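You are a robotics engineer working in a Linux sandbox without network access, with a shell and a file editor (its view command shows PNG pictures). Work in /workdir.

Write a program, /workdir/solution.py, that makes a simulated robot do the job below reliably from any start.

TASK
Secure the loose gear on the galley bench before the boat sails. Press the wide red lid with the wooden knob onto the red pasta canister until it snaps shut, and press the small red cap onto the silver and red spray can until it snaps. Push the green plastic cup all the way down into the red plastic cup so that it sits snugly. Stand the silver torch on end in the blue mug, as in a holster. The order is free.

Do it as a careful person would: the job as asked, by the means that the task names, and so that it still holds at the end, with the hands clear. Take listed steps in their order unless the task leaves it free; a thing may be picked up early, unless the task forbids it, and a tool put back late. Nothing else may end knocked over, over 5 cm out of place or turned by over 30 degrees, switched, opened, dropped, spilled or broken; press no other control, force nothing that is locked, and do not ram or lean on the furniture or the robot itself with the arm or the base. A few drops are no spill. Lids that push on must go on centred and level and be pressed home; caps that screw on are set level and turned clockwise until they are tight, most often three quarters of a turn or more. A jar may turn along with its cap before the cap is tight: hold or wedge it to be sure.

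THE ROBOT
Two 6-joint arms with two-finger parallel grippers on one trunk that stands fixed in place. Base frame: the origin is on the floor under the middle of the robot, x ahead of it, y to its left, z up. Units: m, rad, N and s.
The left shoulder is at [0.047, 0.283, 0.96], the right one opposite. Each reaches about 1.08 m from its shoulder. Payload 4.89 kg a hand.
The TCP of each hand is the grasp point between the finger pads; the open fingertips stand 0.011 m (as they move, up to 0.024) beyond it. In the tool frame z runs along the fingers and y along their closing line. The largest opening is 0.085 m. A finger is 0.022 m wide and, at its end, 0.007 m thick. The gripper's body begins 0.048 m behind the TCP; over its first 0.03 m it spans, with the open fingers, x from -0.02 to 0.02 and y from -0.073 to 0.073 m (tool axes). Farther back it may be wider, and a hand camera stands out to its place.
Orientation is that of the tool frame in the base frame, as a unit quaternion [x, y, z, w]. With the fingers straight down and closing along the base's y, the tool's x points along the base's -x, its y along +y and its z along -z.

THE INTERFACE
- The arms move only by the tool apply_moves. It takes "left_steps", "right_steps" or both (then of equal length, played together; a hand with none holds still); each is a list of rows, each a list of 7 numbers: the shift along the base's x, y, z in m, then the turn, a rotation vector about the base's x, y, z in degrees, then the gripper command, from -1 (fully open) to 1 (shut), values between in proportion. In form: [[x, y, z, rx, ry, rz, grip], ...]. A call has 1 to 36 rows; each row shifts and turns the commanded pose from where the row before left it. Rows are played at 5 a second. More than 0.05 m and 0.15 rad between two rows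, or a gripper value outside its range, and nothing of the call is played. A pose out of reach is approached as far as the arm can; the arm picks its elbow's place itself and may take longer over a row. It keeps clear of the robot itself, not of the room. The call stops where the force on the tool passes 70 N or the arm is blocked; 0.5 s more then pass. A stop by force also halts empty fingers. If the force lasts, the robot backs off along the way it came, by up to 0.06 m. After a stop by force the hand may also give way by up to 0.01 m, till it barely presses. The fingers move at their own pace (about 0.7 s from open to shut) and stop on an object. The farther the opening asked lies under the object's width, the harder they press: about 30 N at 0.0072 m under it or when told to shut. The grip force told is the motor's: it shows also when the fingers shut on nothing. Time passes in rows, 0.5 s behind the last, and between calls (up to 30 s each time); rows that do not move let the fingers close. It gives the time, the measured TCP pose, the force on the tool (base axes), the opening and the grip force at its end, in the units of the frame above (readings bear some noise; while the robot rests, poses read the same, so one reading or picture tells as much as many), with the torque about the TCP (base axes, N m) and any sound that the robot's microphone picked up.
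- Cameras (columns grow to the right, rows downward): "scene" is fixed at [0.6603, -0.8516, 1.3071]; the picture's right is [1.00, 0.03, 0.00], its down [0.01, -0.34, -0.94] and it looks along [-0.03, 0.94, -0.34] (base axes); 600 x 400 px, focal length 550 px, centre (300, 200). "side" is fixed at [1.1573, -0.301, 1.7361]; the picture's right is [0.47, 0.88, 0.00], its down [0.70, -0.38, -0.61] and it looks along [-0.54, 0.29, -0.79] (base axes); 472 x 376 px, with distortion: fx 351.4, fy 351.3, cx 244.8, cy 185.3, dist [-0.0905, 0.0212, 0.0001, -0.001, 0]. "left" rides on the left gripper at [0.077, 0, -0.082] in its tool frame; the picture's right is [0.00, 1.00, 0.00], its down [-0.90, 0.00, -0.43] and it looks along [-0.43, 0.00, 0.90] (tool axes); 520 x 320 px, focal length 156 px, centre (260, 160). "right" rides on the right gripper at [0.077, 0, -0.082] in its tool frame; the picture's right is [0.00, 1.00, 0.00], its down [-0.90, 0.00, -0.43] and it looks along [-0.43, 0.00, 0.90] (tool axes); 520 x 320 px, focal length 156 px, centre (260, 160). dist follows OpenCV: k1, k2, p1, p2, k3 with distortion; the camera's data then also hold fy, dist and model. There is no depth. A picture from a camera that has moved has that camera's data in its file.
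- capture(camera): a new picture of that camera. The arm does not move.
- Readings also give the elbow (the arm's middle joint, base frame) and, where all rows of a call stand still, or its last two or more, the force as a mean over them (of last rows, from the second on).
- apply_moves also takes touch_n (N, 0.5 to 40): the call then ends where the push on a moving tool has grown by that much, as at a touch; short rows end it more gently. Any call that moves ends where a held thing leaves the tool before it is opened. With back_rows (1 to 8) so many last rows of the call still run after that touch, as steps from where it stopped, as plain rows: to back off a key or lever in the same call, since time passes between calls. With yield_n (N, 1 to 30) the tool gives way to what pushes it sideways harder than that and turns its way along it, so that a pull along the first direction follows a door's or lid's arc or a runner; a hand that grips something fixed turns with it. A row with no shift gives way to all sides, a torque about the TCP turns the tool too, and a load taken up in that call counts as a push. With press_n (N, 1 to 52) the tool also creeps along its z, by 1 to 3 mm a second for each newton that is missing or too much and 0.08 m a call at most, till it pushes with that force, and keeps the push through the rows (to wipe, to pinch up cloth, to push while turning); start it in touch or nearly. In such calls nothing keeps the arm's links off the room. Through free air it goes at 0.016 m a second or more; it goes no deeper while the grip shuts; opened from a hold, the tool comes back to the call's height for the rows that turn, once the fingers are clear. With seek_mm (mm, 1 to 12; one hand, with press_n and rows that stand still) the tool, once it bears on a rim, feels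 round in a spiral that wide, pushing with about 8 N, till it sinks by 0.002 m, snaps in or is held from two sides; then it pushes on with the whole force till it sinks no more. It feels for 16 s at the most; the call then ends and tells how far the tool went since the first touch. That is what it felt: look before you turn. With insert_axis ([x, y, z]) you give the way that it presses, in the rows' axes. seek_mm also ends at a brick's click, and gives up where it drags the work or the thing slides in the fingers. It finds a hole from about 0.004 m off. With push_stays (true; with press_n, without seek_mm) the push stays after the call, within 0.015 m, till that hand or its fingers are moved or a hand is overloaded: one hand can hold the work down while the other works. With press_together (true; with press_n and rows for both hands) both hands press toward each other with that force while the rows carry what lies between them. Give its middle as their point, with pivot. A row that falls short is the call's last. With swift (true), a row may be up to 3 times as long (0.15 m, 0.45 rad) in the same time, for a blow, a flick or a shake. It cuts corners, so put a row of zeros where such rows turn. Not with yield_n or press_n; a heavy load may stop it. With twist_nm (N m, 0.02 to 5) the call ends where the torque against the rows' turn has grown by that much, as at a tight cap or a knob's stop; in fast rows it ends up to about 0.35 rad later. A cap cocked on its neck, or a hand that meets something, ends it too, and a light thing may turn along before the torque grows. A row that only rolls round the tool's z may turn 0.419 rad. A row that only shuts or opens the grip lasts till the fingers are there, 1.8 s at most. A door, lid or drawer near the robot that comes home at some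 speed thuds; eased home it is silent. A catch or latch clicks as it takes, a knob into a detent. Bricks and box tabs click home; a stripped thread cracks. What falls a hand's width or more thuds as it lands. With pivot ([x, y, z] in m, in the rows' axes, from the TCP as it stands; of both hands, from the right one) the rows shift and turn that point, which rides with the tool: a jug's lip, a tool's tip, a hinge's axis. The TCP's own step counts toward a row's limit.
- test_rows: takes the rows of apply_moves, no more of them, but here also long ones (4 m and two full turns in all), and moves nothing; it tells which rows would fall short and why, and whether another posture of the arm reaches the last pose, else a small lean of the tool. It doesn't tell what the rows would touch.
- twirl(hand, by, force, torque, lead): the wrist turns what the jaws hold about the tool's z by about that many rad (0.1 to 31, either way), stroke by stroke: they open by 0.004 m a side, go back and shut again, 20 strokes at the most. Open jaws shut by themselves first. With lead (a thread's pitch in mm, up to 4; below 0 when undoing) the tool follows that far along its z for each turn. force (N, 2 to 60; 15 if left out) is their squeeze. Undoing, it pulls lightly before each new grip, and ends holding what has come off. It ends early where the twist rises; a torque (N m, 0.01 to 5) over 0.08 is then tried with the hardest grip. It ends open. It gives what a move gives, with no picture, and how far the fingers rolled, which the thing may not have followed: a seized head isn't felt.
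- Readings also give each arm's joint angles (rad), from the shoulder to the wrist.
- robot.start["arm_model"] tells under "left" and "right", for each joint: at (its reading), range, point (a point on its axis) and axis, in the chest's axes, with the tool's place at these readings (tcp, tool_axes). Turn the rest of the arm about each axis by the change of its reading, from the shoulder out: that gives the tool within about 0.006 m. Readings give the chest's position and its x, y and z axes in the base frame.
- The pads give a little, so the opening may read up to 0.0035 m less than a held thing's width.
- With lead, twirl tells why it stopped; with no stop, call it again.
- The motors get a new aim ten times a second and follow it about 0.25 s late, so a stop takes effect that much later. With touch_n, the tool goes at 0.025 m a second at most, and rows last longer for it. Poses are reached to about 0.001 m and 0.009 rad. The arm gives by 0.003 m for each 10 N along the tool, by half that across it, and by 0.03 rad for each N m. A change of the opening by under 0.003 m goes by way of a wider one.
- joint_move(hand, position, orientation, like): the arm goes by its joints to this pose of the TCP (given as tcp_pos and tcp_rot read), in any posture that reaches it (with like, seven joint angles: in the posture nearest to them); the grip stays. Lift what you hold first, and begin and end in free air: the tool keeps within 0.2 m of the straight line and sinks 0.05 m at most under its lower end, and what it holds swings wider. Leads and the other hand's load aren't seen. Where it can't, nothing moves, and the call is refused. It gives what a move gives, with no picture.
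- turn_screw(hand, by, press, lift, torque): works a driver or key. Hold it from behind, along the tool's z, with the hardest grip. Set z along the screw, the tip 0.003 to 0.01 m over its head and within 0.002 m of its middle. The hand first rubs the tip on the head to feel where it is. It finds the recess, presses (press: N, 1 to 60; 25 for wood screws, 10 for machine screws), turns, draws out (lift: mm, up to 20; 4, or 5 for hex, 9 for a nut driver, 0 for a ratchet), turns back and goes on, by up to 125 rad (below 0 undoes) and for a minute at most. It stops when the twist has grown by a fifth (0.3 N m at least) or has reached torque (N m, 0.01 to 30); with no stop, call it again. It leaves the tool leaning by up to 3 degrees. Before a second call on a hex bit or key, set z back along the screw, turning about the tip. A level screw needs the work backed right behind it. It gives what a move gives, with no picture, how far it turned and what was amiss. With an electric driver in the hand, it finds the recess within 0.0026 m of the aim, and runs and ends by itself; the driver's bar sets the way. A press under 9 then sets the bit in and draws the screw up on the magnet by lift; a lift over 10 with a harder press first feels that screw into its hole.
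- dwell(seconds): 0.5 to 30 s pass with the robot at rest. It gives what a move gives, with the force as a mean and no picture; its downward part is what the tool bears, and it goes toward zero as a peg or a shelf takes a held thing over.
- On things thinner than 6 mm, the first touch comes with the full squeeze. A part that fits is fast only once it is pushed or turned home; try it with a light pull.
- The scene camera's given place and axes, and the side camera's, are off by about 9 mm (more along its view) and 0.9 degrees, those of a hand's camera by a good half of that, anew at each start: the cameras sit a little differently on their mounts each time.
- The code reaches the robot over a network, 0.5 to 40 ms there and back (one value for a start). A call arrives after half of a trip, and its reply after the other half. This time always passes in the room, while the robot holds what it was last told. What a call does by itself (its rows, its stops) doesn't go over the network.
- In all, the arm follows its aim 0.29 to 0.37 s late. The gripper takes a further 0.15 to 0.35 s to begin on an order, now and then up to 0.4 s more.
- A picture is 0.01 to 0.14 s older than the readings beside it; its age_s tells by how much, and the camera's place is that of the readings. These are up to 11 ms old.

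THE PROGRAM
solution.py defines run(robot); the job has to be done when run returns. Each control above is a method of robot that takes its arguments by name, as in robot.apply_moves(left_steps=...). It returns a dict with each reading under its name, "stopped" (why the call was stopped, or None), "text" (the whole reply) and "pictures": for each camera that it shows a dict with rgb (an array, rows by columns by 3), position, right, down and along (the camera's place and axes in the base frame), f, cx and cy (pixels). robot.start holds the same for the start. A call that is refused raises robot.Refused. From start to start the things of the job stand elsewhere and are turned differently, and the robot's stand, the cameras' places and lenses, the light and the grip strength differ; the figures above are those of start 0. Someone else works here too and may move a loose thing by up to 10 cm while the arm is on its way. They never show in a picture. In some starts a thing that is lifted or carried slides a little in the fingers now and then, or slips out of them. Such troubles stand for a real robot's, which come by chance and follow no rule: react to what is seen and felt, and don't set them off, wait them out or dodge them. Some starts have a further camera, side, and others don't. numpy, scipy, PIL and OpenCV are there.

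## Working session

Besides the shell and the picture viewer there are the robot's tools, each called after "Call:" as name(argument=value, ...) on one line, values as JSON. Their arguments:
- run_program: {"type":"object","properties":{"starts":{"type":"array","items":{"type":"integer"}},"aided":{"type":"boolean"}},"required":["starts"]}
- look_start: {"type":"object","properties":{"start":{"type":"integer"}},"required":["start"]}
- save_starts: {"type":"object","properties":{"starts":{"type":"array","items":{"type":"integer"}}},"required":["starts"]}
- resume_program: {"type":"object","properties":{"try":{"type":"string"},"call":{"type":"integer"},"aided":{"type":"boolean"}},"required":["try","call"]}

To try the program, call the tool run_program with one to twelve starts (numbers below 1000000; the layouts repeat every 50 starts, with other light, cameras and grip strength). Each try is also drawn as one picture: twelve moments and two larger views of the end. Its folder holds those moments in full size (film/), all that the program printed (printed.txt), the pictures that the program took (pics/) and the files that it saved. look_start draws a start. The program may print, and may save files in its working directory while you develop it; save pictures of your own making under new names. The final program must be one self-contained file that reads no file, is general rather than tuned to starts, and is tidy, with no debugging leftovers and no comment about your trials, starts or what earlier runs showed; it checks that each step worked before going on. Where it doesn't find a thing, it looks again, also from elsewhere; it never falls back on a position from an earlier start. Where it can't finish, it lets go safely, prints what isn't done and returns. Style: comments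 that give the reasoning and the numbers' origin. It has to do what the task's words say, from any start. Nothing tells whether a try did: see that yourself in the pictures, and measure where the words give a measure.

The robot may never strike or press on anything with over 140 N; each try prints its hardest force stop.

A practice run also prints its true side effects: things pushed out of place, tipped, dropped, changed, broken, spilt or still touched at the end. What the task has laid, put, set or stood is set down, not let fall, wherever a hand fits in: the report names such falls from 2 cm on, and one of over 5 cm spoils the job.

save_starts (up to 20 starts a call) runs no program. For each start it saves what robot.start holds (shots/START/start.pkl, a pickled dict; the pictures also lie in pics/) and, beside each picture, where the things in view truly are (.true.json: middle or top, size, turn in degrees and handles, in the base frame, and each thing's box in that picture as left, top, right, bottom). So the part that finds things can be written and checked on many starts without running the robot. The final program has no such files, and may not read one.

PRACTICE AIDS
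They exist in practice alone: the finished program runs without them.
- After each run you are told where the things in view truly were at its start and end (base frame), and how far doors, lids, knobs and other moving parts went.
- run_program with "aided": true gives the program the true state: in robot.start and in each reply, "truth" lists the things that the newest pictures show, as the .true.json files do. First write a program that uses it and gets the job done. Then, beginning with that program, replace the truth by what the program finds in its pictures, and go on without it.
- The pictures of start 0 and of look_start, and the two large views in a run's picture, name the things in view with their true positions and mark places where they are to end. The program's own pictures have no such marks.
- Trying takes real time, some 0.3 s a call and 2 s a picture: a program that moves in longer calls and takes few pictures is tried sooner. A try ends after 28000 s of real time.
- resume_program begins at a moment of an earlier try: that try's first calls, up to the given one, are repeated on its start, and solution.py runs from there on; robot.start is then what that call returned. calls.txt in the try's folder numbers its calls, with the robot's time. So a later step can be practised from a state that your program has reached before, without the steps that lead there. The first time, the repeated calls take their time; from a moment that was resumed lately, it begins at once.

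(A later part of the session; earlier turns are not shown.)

```bash
cd /workdir && cat src/20_vision.py
```

```text
# ---------------------------------------------------------------- pictures

SIGHT = 0.55          # farther off, a hand camera has under 0.3 pixels to the mm


def finger_reach(opening):
    """How far the fingertips stand beyond the TCP: 0.011 m wide open, 0.024 m shut."""
    return 0.024 - 0.013 * (opening / FULL_OPENING) ** 2.5


def picture_pose(picture):
    return np.array(picture["position"], float), np.array([picture[k] for k in ("right", "down", "along")], float).T


class Camera:
    """A hand camera: its lens, its told place on the tool, and how far it truly sits from there."""

    def __init__(self, picture, tcp, tool):
        eye, axes = picture_pose(picture)
        self.place, self.axes = tool.T @ (eye - tcp), tool.T @ axes
        self.focal, self.shape = picture["f"], picture["rgb"].shape[:2]
        self.centre = np.array([picture["cx"], picture["cy"]]) - 0.5   # pixels count from their middles
        self.error = np.zeros(6)       # shift and rotation vector, in the camera's axes


class Sight:
    """What a hand camera would have before it at a pose of the tool, with these things about."""

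    def __init__(self, camera, tcp, tool, opening, things):
        self.camera, self.tcp, self.tool, self.opening, self.things = camera, tcp, tool, opening, things

    @property
    def eye(self):
        return self.tcp + self.tool @ (self.camera.place + self.camera.axes @ self.camera.error[:3])

    @property
    def axes(self):
        return self.tool @ self.camera.axes @ turn(self.camera.error[3:])

    def project(self, points):
        local = (points - self.eye) @ self.axes
        return self.camera.focal * local[..., :2] / np.maximum(local[..., 2:], 1e-3) + self.camera.centre

    def sees(self, points):
        """Whether the points are ahead of the camera and near enough to make things out."""
        rays = points - self.eye
        return (np.linalg.norm(rays, axis=-1) < SIGHT) & (unit(rays) @ self.axes[:, 2] > 0.35)

    def others(self, kind):
        return [thing for thing in self.things if thing.kind is not kind]

    def clear(self, things=()):
        """1 where the picture shows the room; 0 on the border, the own fingers and these things."""
        half, tip = self.opening / 2, finger_reach(self.opening)
        # Each part is the hull of rectangles (half width in x, y from, y to, z) in the tool frame.
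        pad = [(0.012, half, half + 0.008, tip), (0.014, half, half + 0.016, tip - 0.038)]
        links = [(0.019, half - 0.004, half + 0.022, tip - 0.038), (0.02, 0.006, 0.075, -0.085)]
        palm = [(0.021, 0.0, 0.03, -0.068), (0.038, 0.0, 0.038, -0.085)]
        hulls = [self.tcp + [(x, side * y, z) for w, *ys, z in part for x in (-w, w) for y in ys] @ self.tool.T
                 for part, side in product((pad, links, palm), (1, -1))]
        eye, ahead = self.eye, self.axes[:, 2]
        hulls += [outline(t.kind, t.foot[None], t.axis[None], eye, 0.01)[2] for t in things]
        clear = np.zeros(self.camera.shape, np.uint8)
        clear[1:-1, 1:-1] = 1
        for points in hulls:
            points = points[(points - eye) @ ahead > 0.01]
            if len(points):
                cv2.fillConvexPoly(clear, cv2.convexHull(self.project(points).astype(np.int32)), 0)
        return cv2.erode(clear, np.ones((5, 5), np.uint8))

    def trace(self, kind, feet, axes, gap, clear):
        """The outlines in the clear part of the picture: placement, height, point, pixel, outward direction."""
        which, heights, points, normals = outline(kind, feet, axes, self.eye, gap)
        pixels = self.project(points)
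        seen = pick(clear, pixels) > 0
        return which[seen], heights[seen], points[seen], pixels[seen], unit(normals[seen] @ self.axes[:, :2])

    def shows(self, thing):
        """The part of a thing's outline that nothing hides: points, pixels, outward directions."""
        _, _, points, pixels, out = self.trace(thing.kind, thing.foot[None], thing.axis[None], 0.003, self.clear())
        rays = points[:, None] + np.linspace(0.02, 0.9, 30)[:, None] * (self.eye - points)[:, None]
        free = self.sees(points)
        for other in self.others(thing.kind):
            free &= other.distance(rays).min(axis=1, initial=1.0) > 0.002
        return points[free], pixels[free], out[free]


class View(Sight):
    """A picture of a hand camera, with what the searches need of it."""

    def __init__(self, camera, picture, opening, things):
        eye, axes = picture_pose(picture)
        tool = axes @ camera.axes.T
        super().__init__(camera, eye - tool @ camera.place, tool, opening, things)

        # The bench is the bright, nearly grey part of any picture: it sets white.
        rgb = picture["rgb"].astype(np.float32)
        grey = rgb[(rgb.min(axis=2) > 0.7 * rgb.max(axis=2)) & (rgb.max(axis=2) > 90)]
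        red, green, blue = cv2.split(rgb / (np.median(grey, axis=0) if len(grey) > 500 else 200.0))
        self.tones = cv2.merge([(red + green + blue) / 3, red - green, blue - green])
        value = np.maximum(np.maximum(red, green), blue) + 0.05
        dx, dy = (cv2.Sobel(blur(self.tones, 0.6), -1, *order, scale=1 / 8) for order in ((1, 0), (0, 1)))
        steep = dot(dx, dx) + dot(dy, dy)
        # The way that edges run, as a doubled angle, so that crossing edges cancel in a blur.
        self.grain = cv2.merge([dot(dx, dx) - dot(dy, dy), 2 * dot(dx, dy)]) / (steep + 0.03 ** 2)[..., None]
        busy, greyish = ramp(np.sqrt(steep), 0.015, 0.045), ramp(np.abs(red - blue) / value, 0.4, 0.2)
        self.colours = {
            # Varnished wood is as far from grey as the red things, but has more green than blue.
            "red": ramp((red - green) / value, 0.15, 0.4) * ramp((blue - green) / value, -0.22, -0.1),
            "green": ramp((green - np.maximum(red, blue)) / value, 0.05, 0.2),
            "blue": ramp((blue - red) / value, 0.1, 0.3),
            # Bare metal is grey like the bench, but full of highlights.
            "silver": greyish * busy,
        }
        plain = (busy < 0.5) & (np.abs(self.tones[..., 1:]).max(axis=2) < 0.15) & (self.tones[..., 0] > 0.45)
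        self.bare = cv2.erode(plain.astype(np.uint8), np.ones((5, 5), np.uint8))


def blur(image, width):
    return cv2.GaussianBlur(image, (0, 0), width)


def pick(image, pixels):
    """The nearest pixels' values; beyond the picture, those of its border."""
    column = np.clip(pixels[..., 0] + 0.5, 0, image.shape[1] - 1).astype(int)
    row = np.clip(pixels[..., 1] + 0.5, 0, image.shape[0] - 1).astype(int)
    return image[row, column]


# ---------------------------------------------------------------- fitting outlines to edges

# How a thing may differ from its given pose: rows of (shift, rotation vector).
ON_BENCH = np.diag([0.05, 0.05, 0, 0, 0, 0.5])
LOOSE = np.diag([0.01, 0.01, 0.01, 0.15, 0.15, 0])
ON_MOUNT = np.array([0.005] * 3 + [0.008] * 3)          # a camera: about 5 mm and half a degree


def edges(view, thing, reach):
    """Looks for the thing's edge within reach pixels of each outline point that nothing hides.

    Gives the points, their outward pixel directions, how far out the edge lies and how sure it is.
    """
    points, pixels, out = view.shows(thing)
    if not len(points):
        return points, out, np.zeros(0), np.zeros(0)
    step = 0.25
    offsets = np.arange(-reach - 2, reach + 2 + step, step)
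    across = (pixels[:, None] + offsets[:, None] * out[:, None]).astype(np.float32)
    tones = cv2.remap(view.tones, across, None, cv2.INTER_CUBIC, borderMode=cv2.BORDER_REPLICATE)
    # Shadows and gloss shift a coloured thing's brightness edge, but not its colour edge.
    weights = [1.0 if thing.kind.colour == "silver" else 0.35, 1.0, 1.0]
    slope = np.linalg.norm(ndimage.gaussian_filter1d(tones, 0.6 / step, axis=1, order=1) * weights, axis=2) / step
    crests = (slope > np.roll(slope, 1, axis=1)) & (slope >= np.roll(slope, -1, axis=1)) & (np.abs(offsets) <= reach)
    merit = crests * slope * np.exp(-0.5 * (offsets / reach) ** 2)
    rows, best = np.arange(len(points)), np.clip(merit.argmax(axis=1), 1, len(offsets) - 2)
    before, top, after = (slope[rows, best + k] for k in (-1, 0, 1))
    vertex = np.clip(0.5 * (before - after) / np.minimum(before - 2 * top + after, -1e-9), -1, 1)
    return points, out, offsets[best] + step * vertex, ramp(merit[rows, best], 0.01, 0.05)


def fit(things, views, freedom=ON_BENCH, cameras=(), reaches=(5, 3, 2, 2, 2)):
    """Moves the things, and the given cameras on their mounts, till the outlines lie on the edges.

    Gives the things as fitted, each with its support: the share of its outline that then
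    has an edge within a pixel.
    """
    things = list(things)
    scale = block_diag(*[freedom.T] * len(things), *[np.diag(ON_MOUNT)] * len(cameras))
    gone = np.concatenate([np.zeros(6 * len(things))] + [camera.error / ON_MOUNT for camera in cameras])
    for reach in reaches:
        parts = []
        for view, (k, thing) in product(views, enumerate(things)):
            points, out, miss, sure = edges(view, thing, reach)
            # How the outline moves along its normal, in pixels, as the point moves in space.
            axes, rays = view.axes, points - view.eye
            local = rays @ axes
            push = view.camera.focal / local[:, 2:] * np.c_[out, -dot(out, local[:, :2]) / local[:, 2]] @ axes.T
            slope = np.zeros((len(points), len(scale)))
            slope[:, 6 * k:6 * k + 6] = np.c_[push, np.cross(points - thing.middle, push)]
            if view.camera in cameras:
                m = 6 * (len(things) + cameras.index(view.camera))
                slope[:, m:m + 6] = -np.c_[push @ axes, np.cross(rays, push) @ axes]
            parts.append((slope @ scale, miss, sure, np.full(len(miss), k)))
        slope, miss, sure, owner = (np.concatenate(column) for column in zip(*parts))
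        step = np.zeros(len(scale))
        for width in reach * np.array([1.0, 0.5, 0.3, 0.25]):      # Cauchy weights, ever narrower
            weighted = slope.T * sure / (1 + ((miss - slope @ step) / width) ** 2)
            step = np.linalg.solve(weighted @ slope + np.eye(len(scale)), weighted @ miss - gone)
        gone += step
        changes = (scale @ step).reshape(-1, 6)
        for k, (thing, change) in enumerate(zip(things, changes)):
            rotation = turn(change[3:])
            things[k] = thing.moved(rotation, thing.middle + change[:3] - rotation @ thing.middle)
        for camera, change in zip(cameras, changes[len(things):]):
            camera.error += change
    good = sure * (np.abs(miss - slope @ step) < 1.0)
    return [(thing, good[owner == k].sum() / max(np.sum(owner == k), 30)) for k, thing in enumerate(things)]


# ---------------------------------------------------------------- searching

def likeness(kind, feet, axes, views, slack, masked=True):
    """For each placement, how well the pictures show the kind there, up to 1.

    An edge runs along the outline and, where the thing is painted, its colour lies inside
    and not outside.  slack is how many pixels the outline may be off.
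    """
    gap = 0.003 * slack ** 1.5
    total, count = np.zeros((2, len(feet)))
    for view in views:
        near = np.nonzero(view.sees(feet + kind.height / 2 * axes))[0]
        clear = view.clear(view.others(kind) if masked else ())
        which, heights, _, pixels, out = view.trace(kind, feet[near], axes[near], gap, clear)
        doubled = np.c_[out[:, 0] ** 2 - out[:, 1] ** 2, 2 * out[:, 0] * out[:, 1]]
        edge = dot(pick(blur(view.grain, slack / 2), pixels), doubled)
        colour = blur(view.colours[kind.colour], slack / 2)
        contrast = pick(colour, pixels - slack * out) * (1 - pick(colour, pixels + (slack + 1) * out))
        total += np.bincount(near[which], np.where(heights < kind.painted, contrast * (1 + edge) / 2, edge), len(feet))
        count += np.bincount(near[which], minlength=len(feet))
    return total / (count + 0.1 / gap)      # 0.1 m of outline in doubt: a glimpse can't be sure


def grid(low, high, cell, height):
    xs, ys = np.meshgrid(*(np.arange(a, b, cell) for a, b in zip(low, high)), indexing="ij")
    return np.stack([xs, ys, np.full_like(xs, height)], axis=-1)


def peaks(places, scores, count, apart):
    """The indices of the best scores whose places lie that far apart."""
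    best, scores = [], scores.copy()
    while len(best) < count and scores.max(initial=0) > 0:
        best.append(scores.argmax())
        scores[np.linalg.norm(places - places[best[-1]], axis=1) < apart] = 0
    return best


def standing(kind, views, low, high, axis=UP):
    """The likeliest places for a kind to stand between two corners of the bench, best first."""
    places = grid(low, high, 0.016, BENCH + kind.height * (axis[2] < 0)).reshape(-1, 3)
    around = np.array(list(product((-1, 0, 1), (-1, 0, 1), [0])))
    for slack, count, apart, step in ((4, 40, 0.02, 0.008), (3, 20, 0.02, 0.004), (2, 4, 0.04, 0)):
        scores = likeness(kind, places, np.tile(axis, (len(places), 1)), views, slack)
        feet = places[peaks(places, scores, count, apart)]
        places = (feet[:, None] + step * around).reshape(-1, 3)
    return [Thing(kind, foot, axis) for foot in feet]


def lying(kind, views, low, high):
    """The likeliest ways for a kind to lie between two corners of the bench.

    A lying thing is low, so the pictures agree on it in a plan at the height of its axis.
    There it is a patch of its colour that ends on all sides, unlike the rack or the cloth.
    """
    cell, margin = 0.004, 0.12
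    points = grid(np.subtract(low, margin), np.add(high, margin), cell, BENCH + 0.9 * kind.radius)
    total, weight = np.zeros((2, *points.shape[:2]))
    for view in views:
        pixels, rays = view.project(points), points - view.eye
        seen = pick(view.clear(view.others(kind)), pixels) * view.sees(points) / dot(rays, rays)
        total, weight = total + seen * pick(view.colours[kind.colour], pixels), weight + seen
    plan, known = total / np.maximum(weight, 1e-6), (weight > 0).astype(float)

    def mean(window):
        sums, counts = (cv2.filter2D(image, -1, window.astype(float)) for image in (plan, known))
        return sums / np.maximum(counts, 0.7 * window.sum())

    offsets = grid([-margin] * 2, [margin + cell / 2] * 2, cell, 0)
    yaws, scores = np.radians(np.arange(0, 180, 7.5)), []
    for yaw in yaws:
        along, across = offsets @ level(yaw), offsets @ level(yaw + np.pi / 2)
        beyond, beside = np.abs(along) - kind.height / 2, np.abs(across) - kind.r.mean()
        rim = np.abs(np.maximum(beyond, beside) - 0.02) < 0.01
        sides = [(beside > beyond) & (across > 0), (beside > beyond) & (across < 0), beyond > beside]
        scores.append(mean((beyond < 0) & (beside < 0)) - np.max([mean(rim & side) for side in sides], axis=0))
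    inner = np.all((points[..., :2] >= low) & (points[..., :2] <= high), axis=-1)
    places, yaws, scores = points[inner], yaws[np.argmax(scores, axis=0)][inner], np.max(scores, axis=0)[inner]
    return [laid(kind, places[i], yaws[i] + flip) for i in peaks(places, scores, 3, 0.06) for flip in (0, np.pi)]


def best_of(candidates, views, freedom=ON_BENCH, reaches=(5, 3, 2, 2, 2)):
    """Fits each candidate to the pictures; gives the best and how sure it is, up to 1."""
    best, sureness = None, 0.0
    for candidate in candidates:
        (thing, support), = fit([candidate], views, freedom, reaches=reaches)
        look = likeness(thing.kind, thing.foot[None], thing.axis[None], views, 2, masked=False)[0]
        if support * look > sureness ** 2:
            best, sureness = thing, np.sqrt(support * look)
    return best, sureness


class Clutter:
    """Where things other than the job's may stand on the bench, and how high.

    The bench is free where the pictures show it bare, or agree on a flat pattern like the
    cloth's.  What is dark or hidden counts as clutter too, so it is shunned, not forbidden.
    """

    CELL, LOW, HIGH = 0.004, (0.1, -0.9), (1.3, 0.9)

    def __init__(self, views, things):
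        floor = grid(self.LOW, self.HIGH, self.CELL, BENCH)
        seen, bare, patterns = [], [], []
        for view in views:
            pixels = view.project(floor)
            brightness = pick(view.tones[..., 0], pixels)
            seen.append(pick(view.clear(things), pixels) * view.sees(floor))
            bare.append(seen[-1] * pick(view.bare, pixels))
            patterns.append(seen[-1] * (blur(brightness, 1.0) - blur(brightness, 3.0)))
        votes, everyone = 0, sum(patterns)
        for plain, own in zip(bare, patterns):
            rest = everyone - own
            agreement = blur(own * rest, 3.0) / np.sqrt(blur(own * own, 3.0) * blur(rest * rest, 3.0) + 1e-8)
            votes = votes + (plain | (agreement > 0.75))
        taken = votes <= 0.4 * sum(seen)
        for thing in things:                   # these are known better, and will move
            taken &= thing.distance(floor + 0.01 * UP, with_handle=True) > 0.03
        # The dish rack is the tallest clutter within reach; the bottles stand along the back.
        ahead = floor[..., 0]
        self.heights = ndimage.median_filter(taken, 7) * np.where(ahead < 1.04, 0.12, 0.26)
        # Near the robot there is only the low rail of the bench's edge, and then its own stand.
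        self.heights[ahead < 0.6] = 0.01
        self.heights[ahead < 0.25] = 0.26
        self.heights = ndimage.maximum_filter(self.heights, 7)

    def top(self, points):
        return BENCH + pick(self.heights.T, (points[..., :2] - self.LOW) / self.CELL)
```

```bash
cd /workdir && cat src/30_arm.py src/40_plan.py
```

```text
# ---------------------------------------------------------------- the arms
#
# The fingers always close along a level line, so a pose is (x, y, z, yaw, lean): the fingers
# point down, leaning toward the yaw, and the camera rides on the side away from the yaw.

class Trouble(Exception):
    """A step did not go as planned, and has to be begun again from a fresh look."""


def tool_axes(poses):
    yaw, lean = poses[..., 3], poses[..., 4, None]
    along, closing = level(yaw) * np.sin(lean) - UP * np.cos(lean), level(yaw + np.pi / 2)
    return np.stack([np.cross(closing, along), closing, along], axis=-1)


def raised(poses, height):
    return poses + np.multiply.outer(height, [0, 0, 1, 0, 0])


def between(start, end, shares):
    return start + np.multiply.outer(shares, end - start)


def posture(hand, poses):
    """The elbow-up posture for each pose: joint angles (NaN out of reach), and points along the wrist.

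    The lengths are those of robot.start["arm_model"].  The left arm mirrors the right one.
    """
    mirror = np.array([1, -1 if hand == "left" else 1, 1])
    base, upper, fore, offset = np.array([0.06, -0.42, 0.96]), 0.425, 0.392, 0.134
    tool = tool_axes(poses) * mirror[:, None]
    x, z = tool[..., 0], tool[..., 2]
    wrist = poses[:, :3] * mirror - 0.242 * z - base
    with np.errstate(invalid="ignore"):
        swing = np.arctan2(wrist[:, 1], wrist[:, 0]) - np.arcsin(offset / np.hypot(wrist[:, 0], wrist[:, 1]))
        ahead, side = level(swing), level(swing + np.pi / 2)
        link = unit(np.cross(z, side))
        knuckle = wrist - 0.1 * link
        out, up = dot(knuckle, ahead), knuckle[:, 2]
        elbow = np.arccos((out ** 2 + up ** 2 - upper ** 2 - fore ** 2) / (2 * upper * fore))
    shoulder = np.arctan2(out, up) - np.arctan2(fore * np.sin(elbow), upper + fore * np.cos(elbow))
    pitch = (shoulder + elbow + np.arctan2(link[:, 2], dot(link, ahead)) + 1.3) % (2 * np.pi) - 1.3
    roll = np.arctan2(-dot(x, np.cross(z, link)), -dot(x, link))
    angles = np.c_[swing, shoulder, elbow, pitch, np.arccos(dot(z, side)), roll]
    points = np.stack([wrist, knuckle, knuckle - offset / 2 * side, knuckle - offset * side], axis=1)
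    return angles, np.nan_to_num((points + base) * mirror)


# The joints' ranges, less 0.15 rad; the elbow and the wrist's middle joint keep off their dead points.
JOINT_RANGES = np.array([(-2.8, 2.8), (-1.5, 1.8), (0.25, 2.7), (-1.0, 4.6), (0.35, 2.8), (-2.9, 2.9)])
WRIST_RADIUS = 0.062
# The hand as balls (x, y, z, radius) in the tool frame: links, palm, body, camera and its rod.
HAND_BALLS = np.array([(0, 0.053, -0.058, 0.022), (0, -0.053, -0.058, 0.022), (0, 0.035, -0.088, 0.026),
                       (0, -0.035, -0.088, 0.026), (0, 0, -0.09, 0.024), (0, 0, -0.125, 0.042), (0, 0, -0.18, 0.045),
                       (0.083, 0, -0.094, 0.026), (0.05, 0, -0.12, 0.022), (-0.038, 0, -0.105, 0.024)])


def finger_balls(opening):
    tip = finger_reach(opening)
    return np.array([(0, side * (opening / 2 + out), tip - back, radius) for side in (1, -1)
                     for out, back, radius in ((0.003, 0.01, 0.011), (0.008, 0.028, 0.013), (0.014, 0.046, 0.017))])


class Arm:
    """One arm with its camera and what it holds."""

    def __init__(self, robot, hand):
        self.robot, self.hand = robot, hand
        self.reading = robot.start
        self.grip = -1.0
        self.held = None              # the thing in the fingers, in the tool frame
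        self.heard = ""               # the sounds since this was last cleared
        self.camera = Camera(robot.start["pictures"][hand], self.tcp, self.tool)

    def read(self, name):
        return np.array(self.reading[f"{self.hand}_{name}"], float)

    @property
    def tcp(self):
        return self.read("tcp_pos")

    @property
    def tool(self):
        return Rotation.from_quat(self.read("tcp_rot")).as_matrix()

    @property
    def opening(self):
        return float(np.clip(self.read("gripper_width"), 0, FULL_OPENING))

    @property
    def pose(self):
        tool = self.tool
        yaw = bearing(tool[:, 1]) - np.pi / 2
        return np.array([*self.tcp, yaw, np.arctan2(tool[:, 2] @ level(yaw), -tool[2, 2])])

    @property
    def load(self):
        """The held thing in the base frame."""
        return self.held.moved(self.tool, self.tcp)

    def hold(self, thing):
        self.held = thing.moved(self.tool.T, -self.tool.T @ self.tcp)

    def send(self, rows, **options):
        """Plays rows of (shift, turn); gives why they were stopped, or None."""
        steps = [[*map(float, row), self.grip] for row in rows]
        self.reading = self.robot.apply_moves(**{f"{self.hand}_steps": steps}, **options)
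        self.heard += str(self.reading.get("heard", ""))
        return self.reading["stopped"]

    def follow(self, poses, **options):
        """Goes from the measured pose through these, one to a row; gives why it was stopped, or None."""
        places = np.vstack([self.tcp, poses[:, :3]])
        tools = Rotation.from_matrix(np.concatenate([self.tool[None], tool_axes(poses)]))
        rows = np.c_[np.diff(places, axis=0), (tools[1:] * tools[:-1].inv()).as_rotvec(degrees=True)]
        for first in range(0, len(rows), 36):
            stopped = self.send(rows[first:first + 36], **options)
            if stopped:
                return stopped
        return None

    def path(self, corners):
        """Poses along straight legs through the corners.  Each leg is eased, so that it ends true."""
        start = self.pose
        start[3] += 2 * np.pi * np.round((corners[0][3] - start[3]) / (2 * np.pi))
        legs = []
        for end in corners:
            # The fastest row stays within four fifths of a row's limits, 0.05 m and 0.15 rad.
            size = max(np.linalg.norm((end - start)[:3]) / 0.04, np.linalg.norm((end - start)[3:]) / 0.11)
            speeds = np.ones(2 + int(np.ceil(size)))
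            for k, share in ((1, 0.67), (0, 0.33)):
                speeds[k] = speeds[-1 - k] = share
            if size > 0.01:
                legs.append(between(start, end, np.cumsum(speeds) / speeds.sum()))
            start = end
        return np.vstack(legs + [start])

    def move(self, *corners, guard=None):
        """Goes through the corners.  With a guard (N) it goes slowly, and a touch is trouble."""
        for _ in range(3):
            stopped = self.follow(self.path(corners), **({"touch_n": guard} if guard else {}))
            if stopped and "left the tool" in stopped and self.held is None:
                continue                      # said of a thing that has only been pressed
            if stopped:
                raise Trouble(f"the {self.hand} arm was stopped: {stopped}")
            break
        if np.linalg.norm(self.tcp - corners[-1][:3]) > 0.015:
            raise Trouble(f"the {self.hand} arm fell short")

    def settle(self, pose):
        """Takes out the last millimetres."""
        for _ in range(3):
            if np.linalg.norm(self.tcp - pose[:3]) > 0.0007:
                self.move(pose)

    def push(self, depth, force, step):
        """Goes straight down by steps till the push has grown by the force; gives whether it has."""
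        count = int(np.clip(np.ceil(depth / step), 1, 36))
        stopped = self.send([(0, 0, -depth / count, 0, 0, 0)] * count, touch_n=force)
        if stopped and "left the tool" in stopped:
            raise Trouble(f"the {self.hand} hand lost its hold")
        return bool(stopped)

    def set_opening(self, opening):
        self.grip = float(np.clip(1 - 2 * opening / FULL_OPENING, -1, 1))
        self.send(np.zeros((1, 6)))           # such a row lasts till the fingers are there


# ---------------------------------------------------------------- choosing poses

@dataclass(frozen=True)
class Job:
    """A thing to be put on or into another.  Heights count from each one's foot."""
    text: str
    kind: Kind
    target: Kind
    seat: float           # the height on the target where the thing's foot ends
    hold: float           # the height where the fingers take the thing
    width: float          # how wide it is there
    room: float           # how far below that the fingertips may reach
    opening: float        # of the fingers, on their way in and out
    push: float           # the force that brings it home
    tips: tuple = None    # for pressing on top of it: the fingers' opening and the height they meet
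    snaps: bool = False
    play: float = 0.004   # how far off the target's middle it may end


# The torch comes last, as it is the easiest to knock over.  It stands on its wide head and
# is held just behind its switch, where its weight twists it least in the fingers.
JOBS = [
    Job("press the wide lid onto the pasta canister", LID, CANISTER, seat=0.1215, hold=0.038, width=0.021,
        room=0.0115, opening=0.06, push=15, tips=(0.045, 0.023), snaps=True),
    Job("press the cap onto the spray can", CAP, CAN, seat=0.13, hold=0.026, width=0.066,
        room=0.02, opening=FULL_OPENING, push=22, tips=(0.01, 0.046), snaps=True),
    Job("push the green cup into the red cup", GREEN_CUP, RED_CUP, seat=0.0445, hold=0.092, width=0.0735,
        room=0.03, opening=FULL_OPENING, push=15, tips=(0.066, 0.1)),
    Job("stand the torch in the mug", TORCH, MUG, seat=0.004, hold=0.106, width=0.028,
        room=0.022, opening=0.07, push=2.5, play=0.02),
]
YAWS = np.radians(np.arange(0, 360, 10))
LEANS = np.radians(np.arange(-75, 76, 7.5))
SAFE_HEIGHT = 1.12        # of the TCP: the empty hand clears all that stands within reach


def strain(hand, poses, opening, things, clutter, held=None, handled=()):
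    """How ill each pose suits the arm: 0 is easy, infinite is out of reach or in collision.

    held is a thing in the tool frame.  The fingers and the held thing may touch the kinds in handled.
    """
    angles, wrist = posture(hand, poses)
    margins = np.nan_to_num(np.minimum(angles - JOINT_RANGES[:, 0], JOINT_RANGES[:, 1] - angles), nan=-1).min(axis=1)
    balls = [HAND_BALLS, finger_balls(opening)]
    if held:
        balls.append(np.pad(held.surface(), ((0, 0), (0, 1))))
    balls = np.vstack(balls)
    centres = np.concatenate([wrist, poses[:, None, :3] + balls[:, :3] @ tool_axes(poses).transpose(0, 2, 1)], axis=1)
    radii = np.append([WRIST_RADIUS] * wrist.shape[1], balls[:, 3])
    body = wrist.shape[1] + len(HAND_BALLS)
    gaps = (centres[:, :body, 2] - radii[:body] - BENCH).min(axis=1)
    for thing in things:
        count = body if thing.kind in handled else len(radii)
        distances = thing.distance(centres[:, :count], with_handle=True) - radii[:count]
        gaps = np.minimum(gaps, distances.min(axis=1))
    cost = ramp(margins, 0.4, 0) ** 2 + 3 * ramp(gaps, 0.035, 0) ** 2
    if clutter:
        tops = np.max([clutter.top(centres + 0.7 * radii[:, None] * way) for way in level(np.arange(4) * np.pi / 2)], axis=0)
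        depths = (tops > BENCH) * (tops + 0.015 + radii - centres[..., 2])
        cost += 0.5 * ramp(depths[:, :body], 0, 0.04).sum(axis=1) + ramp(depths[:, body:], 0, 0.04).max(axis=1)
    return np.where((margins > 0) & (gaps > 0.003), cost, np.inf)


def route(hand, start, goal, cost_of):
    """The cheapest way to a pose: straight up, across, straight down.  Gives its corners, or None.

    The last joint can't turn all round, so the yaw may have to go the long way, and at
    the end of its reach the arm may have to draw in first.
    """
    best, best_cost = None, np.inf
    nearest = np.round((start[3] - goal[3]) / (2 * np.pi))
    shoulder = np.array([0.06, 0.42 if hand == "left" else -0.42])
    for turns, rise, draw_in in product((0, 1, -1), (0, 0.03, 0.06, 0.1, 0.15), (False, True)):
        end = goal + [0, 0, 0, 2 * np.pi * (nearest + turns), 0]
        height = max(start[2], end[2]) + rise
        corners = [start, raised(start, height - start[2]), raised(end, height - end[2]), end]
        if draw_in:
            middle = (corners[1] + corners[2]) / 2
            middle[:2] = shoulder + 0.65 * unit(middle[:2] - shoulder)
            corners.insert(2, middle)
        sizes = np.linalg.norm(np.diff(corners, axis=0) * [1, 1, 1, 0.12, 0.2], axis=1)
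        if sizes.sum() >= best_cost or abs(end[3] - start[3]) > 6:
            continue
        poses = np.vstack([between(a, b, np.linspace(0, 1, 2 + int(size / 0.015)))
                           for a, b, size in zip(corners, corners[1:], sizes)])
        costs = cost_of(poses)
        # The arm is at the start already: if that is tight, it only must not get worse.
        leaving = np.cumprod(np.isinf(costs)).astype(bool) & (np.arange(len(poses)) < 2 + sizes[0] / 0.015)
        cost = sizes.sum() + 0.1 * costs[~leaving].sum()
        if cost < best_cost and np.nanmax(np.abs(np.diff(posture(hand, poses)[0], axis=0))) < 1:
            best, best_cost = corners, cost
    return best


def grasps(job, thing):
    """The poses from which the fingers can take the thing."""
    point = thing.at(job.hold)
    if abs(thing.axis[2]) > 0.9:
        angles, room = product(YAWS, LEANS[np.abs(LEANS) < 1.1]), job.room
    else:
        angles, room = product(bearing(thing.axis) + np.array([0, np.pi]), LEANS), point[2] - BENCH - 0.003
    poses = np.array([(*point, yaw, lean) for yaw, lean in angles])
    # Draw back till the fingertips' lower corners (a finger is 0.022 m wide) clear what lies below.
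    sin, cos = np.abs(np.sin(poses[:, 4])), np.cos(poses[:, 4])
    back = np.maximum(finger_reach(job.width) - (room - 0.011 * sin) / cos, 0)
    poses[:, :3] -= back[:, None] * tool_axes(poses)[..., 2]
    return poses[back < finger_reach(job.width) - 0.004]


def in_tool(thing, pose):
    tool = tool_axes(pose)
    return thing.moved(tool.T, -tool.T @ pose[:3])


def placings(held, foot, yaws):
    """The poses that stand a held thing upright with its foot there."""
    poses = np.zeros((len(yaws), 5))
    poses[:, 3], poses[:, 4] = yaws, np.arctan2(-held.axis[0], -held.axis[2])
    poses[:, :3] = foot - tool_axes(poses) @ held.foot
    return poses
```

```bash
cd /workdir && cat src/50_galley.py
```

```text
# ---------------------------------------------------------------- the work

# In the order in which they are sought: each one found is masked out for those that look like it.
KINDS = [GREEN_CUP, CANISTER, LID, MUG, RED_CUP, CAP, CAN, TORCH]
WHOLE_BENCH = (0.42, -0.6), (1.1, 0.68)       # as far as the arms reach
SURE = 0.45                                   # look-alikes stay below this, the things themselves above
# Poses of the right hand that show its half of the bench from all sides; the left mirrors them.
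SURVEY = np.array([(0.60, -0.22, 1.22, 0, 0), (0.84, -0.20, 1.15, 0, 0.26), (0.66, -0.40, 1.12, -1.3, -0.26),
                   (0.70, -0.17, 1.12, 1.3, 0), (0.62, -0.24, 1.13, 2.6, -0.35)])
PARKED = np.array([0.38, -0.55, 1.25, 0, 0])


def for_hand(hand, pose):
    return pose * [1, -1, 1, -1, 1] if hand == "left" else pose


class Galley:
    """What is known of the bench, and the steps of the work."""

    def __init__(self, robot):
        self.robot = robot
        self.arms = [Arm(robot, hand) for hand in HANDS]
        self.things = {}              # by kind: where it was last seen; held and lost things are left out
        self.last_place = {}          # by kind: where to begin looking when it is lost
        self.views = {}               # by kind: pictures that show it where it is now
        self.pressed = set()          # the jobs whose thing was heard or felt to go home
        self.clutter = None

    # ---- moving

    def costs(self, arm, poses, opening=None, held=None, handled=()):
        return strain(arm.hand, poses, arm.opening if opening is None else opening, self.things.values(),
                      self.clutter, held or arm.held, handled)

    def travel(self, arm, goal):
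        """Takes the arm to a pose through free air, once the other arm is out of its way."""
        for other in self.arms:
            if other is not arm:
                self.park(other)
        self.go(arm, goal)

    def go(self, arm, goal):
        corners = route(arm.hand, arm.pose, goal, lambda poses: self.costs(arm, poses))
        if corners is None:
            raise Trouble(f"the {arm.hand} arm has no clear way")
        arm.move(*corners)

    def park(self, arm):
        parked = for_hand(arm.hand, PARKED)
        if np.linalg.norm(arm.tcp - parked[:3]) > 0.02:
            self.go(arm, parked)

    def rise(self, arm, height):
        """Goes straight up to a height, or as near to it as the arm reaches."""
        poses = raised(arm.pose, np.linspace(0, max(height - arm.tcp[2], 0), 20))
        reached = np.nan_to_num(posture(arm.hand, poses)[0][:, 2]) > JOINT_RANGES[2, 0]
        arm.move(poses[max(np.cumprod(reached).sum() - 1, 0)])

    # ---- looking

    def about(self, arm, pose=None):
        """The things that can hide one another, with the arm's load as it is at this pose."""
        if arm.held is None:
            return list(self.things.values())
        return [*self.things.values(), arm.load if pose is None else arm.held.moved(tool_axes(pose), pose[:3])]

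    def look(self, arm):
        picture = self.robot.capture(camera=arm.hand)["pictures"][arm.hand]
        return View(arm.camera, picture, arm.opening, self.about(arm))

    def look_all_round(self):
        views = []
        for arm in [arm for arm in self.arms if arm.held] or self.arms:
            for pose in SURVEY:
                pose = for_hand(arm.hand, pose)
                if arm.held:          # keep the load upright, and as high as the empty fingers would be
                    pose = np.append(raised(pose, arm.tcp[2] - arm.load.foot[2])[:4], arm.pose[4])
                if np.isfinite(self.costs(arm, pose[None])[0]):
                    self.travel(arm, pose)
                    views.append(self.look(arm))
        return views

    def survey(self):
        """Finds the things, and by them how the cameras sit on the hands."""
        views, cameras = self.look_all_round(), [arm.camera for arm in self.arms]
        # A wrong guess or two is outvoted here, and the true cameras then tell right from wrong.
        guesses = [thing for kind in KINDS if kind.colour != "silver" for thing in standing(kind, views, *WHOLE_BENCH)[:1]]
        fit(guesses, views, cameras=cameras, reaches=(8, 6, 4, 3, 2))
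        for kind in KINDS:
            self.find(kind, views, *WHOLE_BENCH)
            for view in views:
                view.things = list(self.things.values())
        fitted = fit(self.things.values(), views, cameras=cameras, reaches=(3, 2, 2))
        self.things = {thing.kind: thing for thing, _ in fitted}
        self.clutter = Clutter(views, list(self.things.values()))

    def find(self, kind, views, low, high):
        """Seeks a thing between two corners of the bench, as it stands or as it may have fallen."""
        ways = [lambda: standing(kind, views, low, high), lambda: lying(kind, views, low, high),
                lambda: standing(kind, views, low, high, -UP)]
        others = [thing for thing in self.things.values() if thing.kind is not kind]
        best, sureness = None, SURE
        for way in ways[1::-1] if kind is TORCH else ways:
            free = [c for c in way() if all(other.distance(c.middle) > 0.01 or other.foot[2] > c.middle[2] for other in others)]
            thing, sure = best_of(free, views)
            if sure > sureness:
                best, sureness = thing, sure
            if sureness > SURE + 0.12:
                break
        if best:
            self.note(best, views)
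        return best is not None

    def note(self, thing, views=()):
        self.things[thing.kind], self.views[thing.kind] = thing, list(views)

    def lose(self, kind):
        if kind in self.things:
            self.last_place[kind] = self.things.pop(kind).middle

    def viewpoints(self, arm, thing, poses, count):
        """Of these poses, those that show a thing best, each from another side."""
        costs = self.costs(arm, poses)
        poses, costs = poses[costs < 3], costs[costs < 3]
        merits, sides = [], []
        for pose, cost in zip(poses, costs):
            sight = Sight(arm.camera, pose[:3], tool_axes(pose), arm.opening, self.about(arm, pose))
            ray = sight.eye - thing.middle
            merits.append(len(sight.shows(thing)[0]) / np.linalg.norm(ray) ** 0.5 / (1 + cost))
            sides.append(unit(ray))
        return poses[peaks(np.array(sides), np.array(merits), count, 0.6)]

    def locate(self, kind):
        """Finds a lost thing: first round its last place, then on the whole bench."""
        if kind in self.things:
            return
        if kind in self.last_place:
            place = self.last_place[kind]
            holding = [arm for arm in self.arms if arm.held]
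            arm = (holding or [self.arms[int(place[1] < 0)]])[0]
            height = SAFE_HEIGHT + (arm.tcp[2] - arm.load.foot[2] if arm.held else 0)
            leans = [arm.pose[4]] if arm.held else [0, 0.45]
            poses = np.array([(*(place + 0.12 * level(way))[:2], height, yaw, lean)
                              for way, yaw, lean in product(YAWS[::4], YAWS[::6], leans)])
            views = []
            for pose in self.viewpoints(arm, Thing(kind, np.append(place[:2], BENCH), UP), poses, 3):
                self.travel(arm, pose)
                views.append(self.look(arm))
            if views and self.find(kind, views, place[:2] - 0.16, place[:2] + 0.16):
                return
        if not self.find(kind, self.look_all_round(), *WHOLE_BENCH):
            raise Trouble(f"the {kind.name} is not to be seen")

    def confirm(self, kind, view):
        """Checks in a new picture that a thing is still there, and betters its place."""
        thing = self.things[kind]
        if len(view.shows(thing)[0]) < 30:
            return
        if fit([thing], [view])[0][1] < 0.4:
            self.lose(kind)
            raise Trouble(f"the {kind.name} is not where it was")
        views = [view] + [v for v in self.views[kind] if np.linalg.norm(v.eye - thing.middle) < 0.3]
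        self.note(fit([thing], views, reaches=(3, 2, 2))[0][0], views)

    def measure_load(self, job, arm, view):
        """Sees whether the load has slid or swung in the fingers."""
        if abs(arm.opening - job.width) > 0.012:
            raise Trouble(f"the {job.kind.name} has slipped out of the fingers")
        load, (x, y, z) = arm.load, arm.tool.T
        freedom = block_diag([0.004 * x, 0.002 * y, 0.004 * z], [0.01 * x, 0.06 * y, 0.01 * z])
        (seen, support), = fit([load], [view], freedom)
        if support > 0.4:
            arm.hold(seen)

    # ---- the steps

    def placing_costs(self, job, arm, held, poses):
        """What it costs to stand the load at these poses and let go of it."""
        handled, lift = (job.kind, job.target), job.target.height - job.seat + 0.02
        return (self.costs(arm, poses, job.opening, held, handled)
                + 0.5 * self.costs(arm, raised(poses, lift), job.opening, held, handled) + 0.3 * poses[:, 4] ** 2)

    def choose(self, job):
        """The arm and the grasp that take the thing and bring it to its seat with the least strain."""
        thing, seat = self.things[job.kind], self.things[job.target].at(job.seat)
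        poses = grasps(job, thing)
        options = []
        for arm in self.arms:
            taking = sum(share * self.costs(arm, raised(poses, lift), job.opening, handled=(job.kind,))
                         for share, lift in ((1, 0), (0.3, 0.05), (0.3, 0.11))) + 0.3 * poses[:, 4] ** 2
            putting = {}              # it depends only on how the thing lies in the fingers
            for pose, cost in zip(poses[np.isfinite(taking)], taking[np.isfinite(taking)]):
                held = in_tool(thing, pose)
                key = tuple(np.round(held.axis, 2))
                if key not in putting:
                    putting[key] = self.placing_costs(job, arm, held, placings(held, seat, YAWS)).min()
                options.append((cost + putting[key] + 0.02 * abs(posture(arm.hand, pose[None])[0][0, 5]), arm, pose))
        cost, arm, pose = min(options, key=lambda option: option[0], default=(np.inf, None, None))
        if np.isinf(cost):
            raise Trouble(f"no grasp brings the {job.kind.name} to the {job.target.name}")
        return arm, pose

    def take(self, job):
        """Picks the thing up, looking at it again on each stage of the way down."""
        arm, grasp = self.choose(job)
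        planned = self.things[job.kind]
        clear = planned.surface()[:, 2].max() - grasp[2] + 0.026      # the fingertips are then above it
        arm.set_opening(job.opening)
        self.travel(arm, raised(grasp, clear + 0.07))
        for lift in (clear + 0.012, 0, 0):
            self.confirm(job.kind, self.look(arm))
            thing, pose = self.things[job.kind], grasp.copy()
            pose[:3] += thing.at(job.hold) - planned.at(job.hold)
            if not thing.upright:
                pose[3] += np.cross(planned.axis, thing.axis)[2]
            if np.linalg.norm(raised(pose, lift)[:3] - arm.tcp) > 0.001:
                arm.move(raised(pose, lift), guard=4)
        arm.set_opening(0)
        if abs(arm.opening - job.width) > 0.006:
            self.lose(job.kind)
            raise Trouble(f"the fingers did not close on the {job.kind.name}")
        # The fingers have drawn it into their middle plane.
        arm.hold(self.things.pop(job.kind))
        arm.held = Thing(job.kind, arm.held.foot * [1, 0, 1], unit(arm.held.axis * [1, 0, 1]))
        self.pressed.discard(job)
        self.rise(arm, arm.tcp[2] + 0.02)
        return arm

    def put(self, job, arm):
        """Brings the load over its seat, looks at both, and lowers it till it is home."""
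        def placing(yaws):
            return placings(arm.held, self.things[job.target].at(job.seat), yaws)

        poses = placing(YAWS)
        rolls = posture(arm.hand, poses)[0][:, 5] - arm.read("joint angles")[6] * (-1 if arm.hand == "left" else 1)
        costs = self.placing_costs(job, arm, arm.held, poses) + 0.02 * np.abs(np.nan_to_num(rolls))
        if np.isinf(costs.min()):
            raise Trouble(f"the {job.target.name} is out of reach")
        yaw = [poses[costs.argmin(), 3]]
        lift = job.target.height - job.seat + 0.025
        # Right above the target the load hides it, so look from beside it first.
        hover = raised(placing(yaw)[0], lift)
        beside = np.array([hover + [*(away * level(way) + up * UP), 0, 0]
                           for way, away, up in product(YAWS[::3], (0.06, 0.1), (0, 0.04))])
        for pose in self.viewpoints(arm, self.things[job.target], beside, 1):
            self.travel(arm, pose)
            view = self.look(arm)
            self.measure_load(job, arm, view)
            self.confirm(job.target, view)
        self.travel(arm, raised(placing(yaw)[0], lift))
        view = self.look(arm)
        self.measure_load(job, arm, view)
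        self.confirm(job.target, view)

        pose = placing(yaw)[0]
        arm.settle(raised(pose, lift - 0.015))
        arm.heard = ""
        if not arm.push(lift - 0.015 - 0.005, 4, 0.004):
            arm.push(0.014, job.push, 0.001)
        elif arm.tcp[2] - pose[2] < 0.008:
            arm.push(0.014, job.push, 0.001)
        else:
            raise Trouble(f"the {job.kind.name} met the {job.target.name} too early")
        if "snap" in arm.heard or not job.snaps:
            self.pressed.add(job)
        seated = self.things[job.target]
        self.let_go(job, arm, Thing(job.kind, seated.at(job.seat), UP))

    def let_go(self, job, arm, thing):
        """Opens before it lifts, or the fingers would pull a lid off again."""
        arm.set_opening(job.opening)
        arm.held = None
        self.note(thing)
        self.rise(arm, thing.at(thing.kind.height)[2] + 0.05)

    def press(self, job, arm):
        """Presses the thing home with the fingertips, which can't slide as the grip can."""
        opening, height = job.tips
        poses = np.array([(*self.things[job.kind].at(height), yaw, lean) for yaw, lean in product(YAWS, LEANS)])
        tool = tool_axes(poses)
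        # Leaning fingers meet it with their lower corners.
        poses[:, :3] -= finger_reach(opening) * tool[..., 2] + 0.011 * np.sign(poses[:, 4:].round(3)) * tool[..., 0]
        costs = self.costs(arm, poses, opening, handled=(job.kind, job.target)) + 2 * poses[:, 4] ** 2
        costs += 0.02 * (1 - np.cos(poses[:, 3] - arm.pose[3]))
        if np.isinf(costs.min()):
            raise Trouble(f"the {job.kind.name} is out of reach")
        pose = poses[costs.argmin()]
        arm.set_opening(opening)
        self.travel(arm, raised(pose, job.kind.height - height + 0.03))
        arm.settle(raised(pose, job.kind.height - height + 0.015))
        arm.heard = ""
        arm.push(arm.tcp[2] - pose[2] + 0.004, 3, 0.003)
        if arm.push(0.02, job.push + 5, 0.001) and ("snap" in arm.heard or arm.tcp[2] < pose[2] + 0.001):
            self.pressed.add(job)
        self.rise(arm, pose[2] + job.kind.height - height + 0.04)

    def inspect(self, job, arm):
        """Looks from two sides at the thing on its target; gives whether it sits centred, level and low."""
        thing = self.things[job.kind]
        yaw, lean = arm.pose[3:]
        poses = np.array([(*(thing.at(job.kind.height + 0.05) + away * level(way)), yaw, lean)
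                          for way, away in product(YAWS[::3], (0.05, 0.12))])
        views = []
        for pose in self.viewpoints(arm, thing, poses, 2):
            self.travel(arm, pose)
            views.append(self.look(arm))
        (target, _), = fit([self.things[job.target]], views)
        (thing, support), = fit([thing], views, LOOSE)
        if support < 0.4:
            self.lose(job.kind)
            return False
        self.note(thing, views)
        offset = thing.foot - target.at(job.seat)
        return np.linalg.norm(offset[:2]) < job.play and offset[2] < 0.004 and thing.axis[2] > np.cos(0.07)

    def do(self, job):
        """One attempt at a job; gives whether it is then done."""
        self.locate(job.target)
        holding = [arm for arm in self.arms if arm.held]
        if not holding:
            self.locate(job.kind)
        arm = holding[0] if holding else self.take(job)
        self.put(job, arm)
        if job not in self.pressed:
            self.press(job, arm)
        return self.inspect(job, arm) and job in self.pressed

    def recover(self, job):
        """After trouble, gets the hands up and clear."""
        for arm in self.arms:
            if arm.held and abs(arm.opening - job.width) > 0.012:
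                self.last_place[job.kind], arm.held = arm.load.middle, None
            if arm.held is None and arm.grip > 0.9:
                arm.set_opening(job.opening)
            self.rise(arm, SAFE_HEIGHT)


def run(robot):
    galley = Galley(robot)
    galley.survey()
    for job in JOBS:
        for _ in range(3):
            try:
                if galley.do(job):
                    break
            except Trouble as trouble:
                print(f"Trying again: {trouble}.")
                galley.recover(job)
        else:
            print(f"Not done: {job.text}.")
    for arm in galley.arms:
        galley.park(arm)
```

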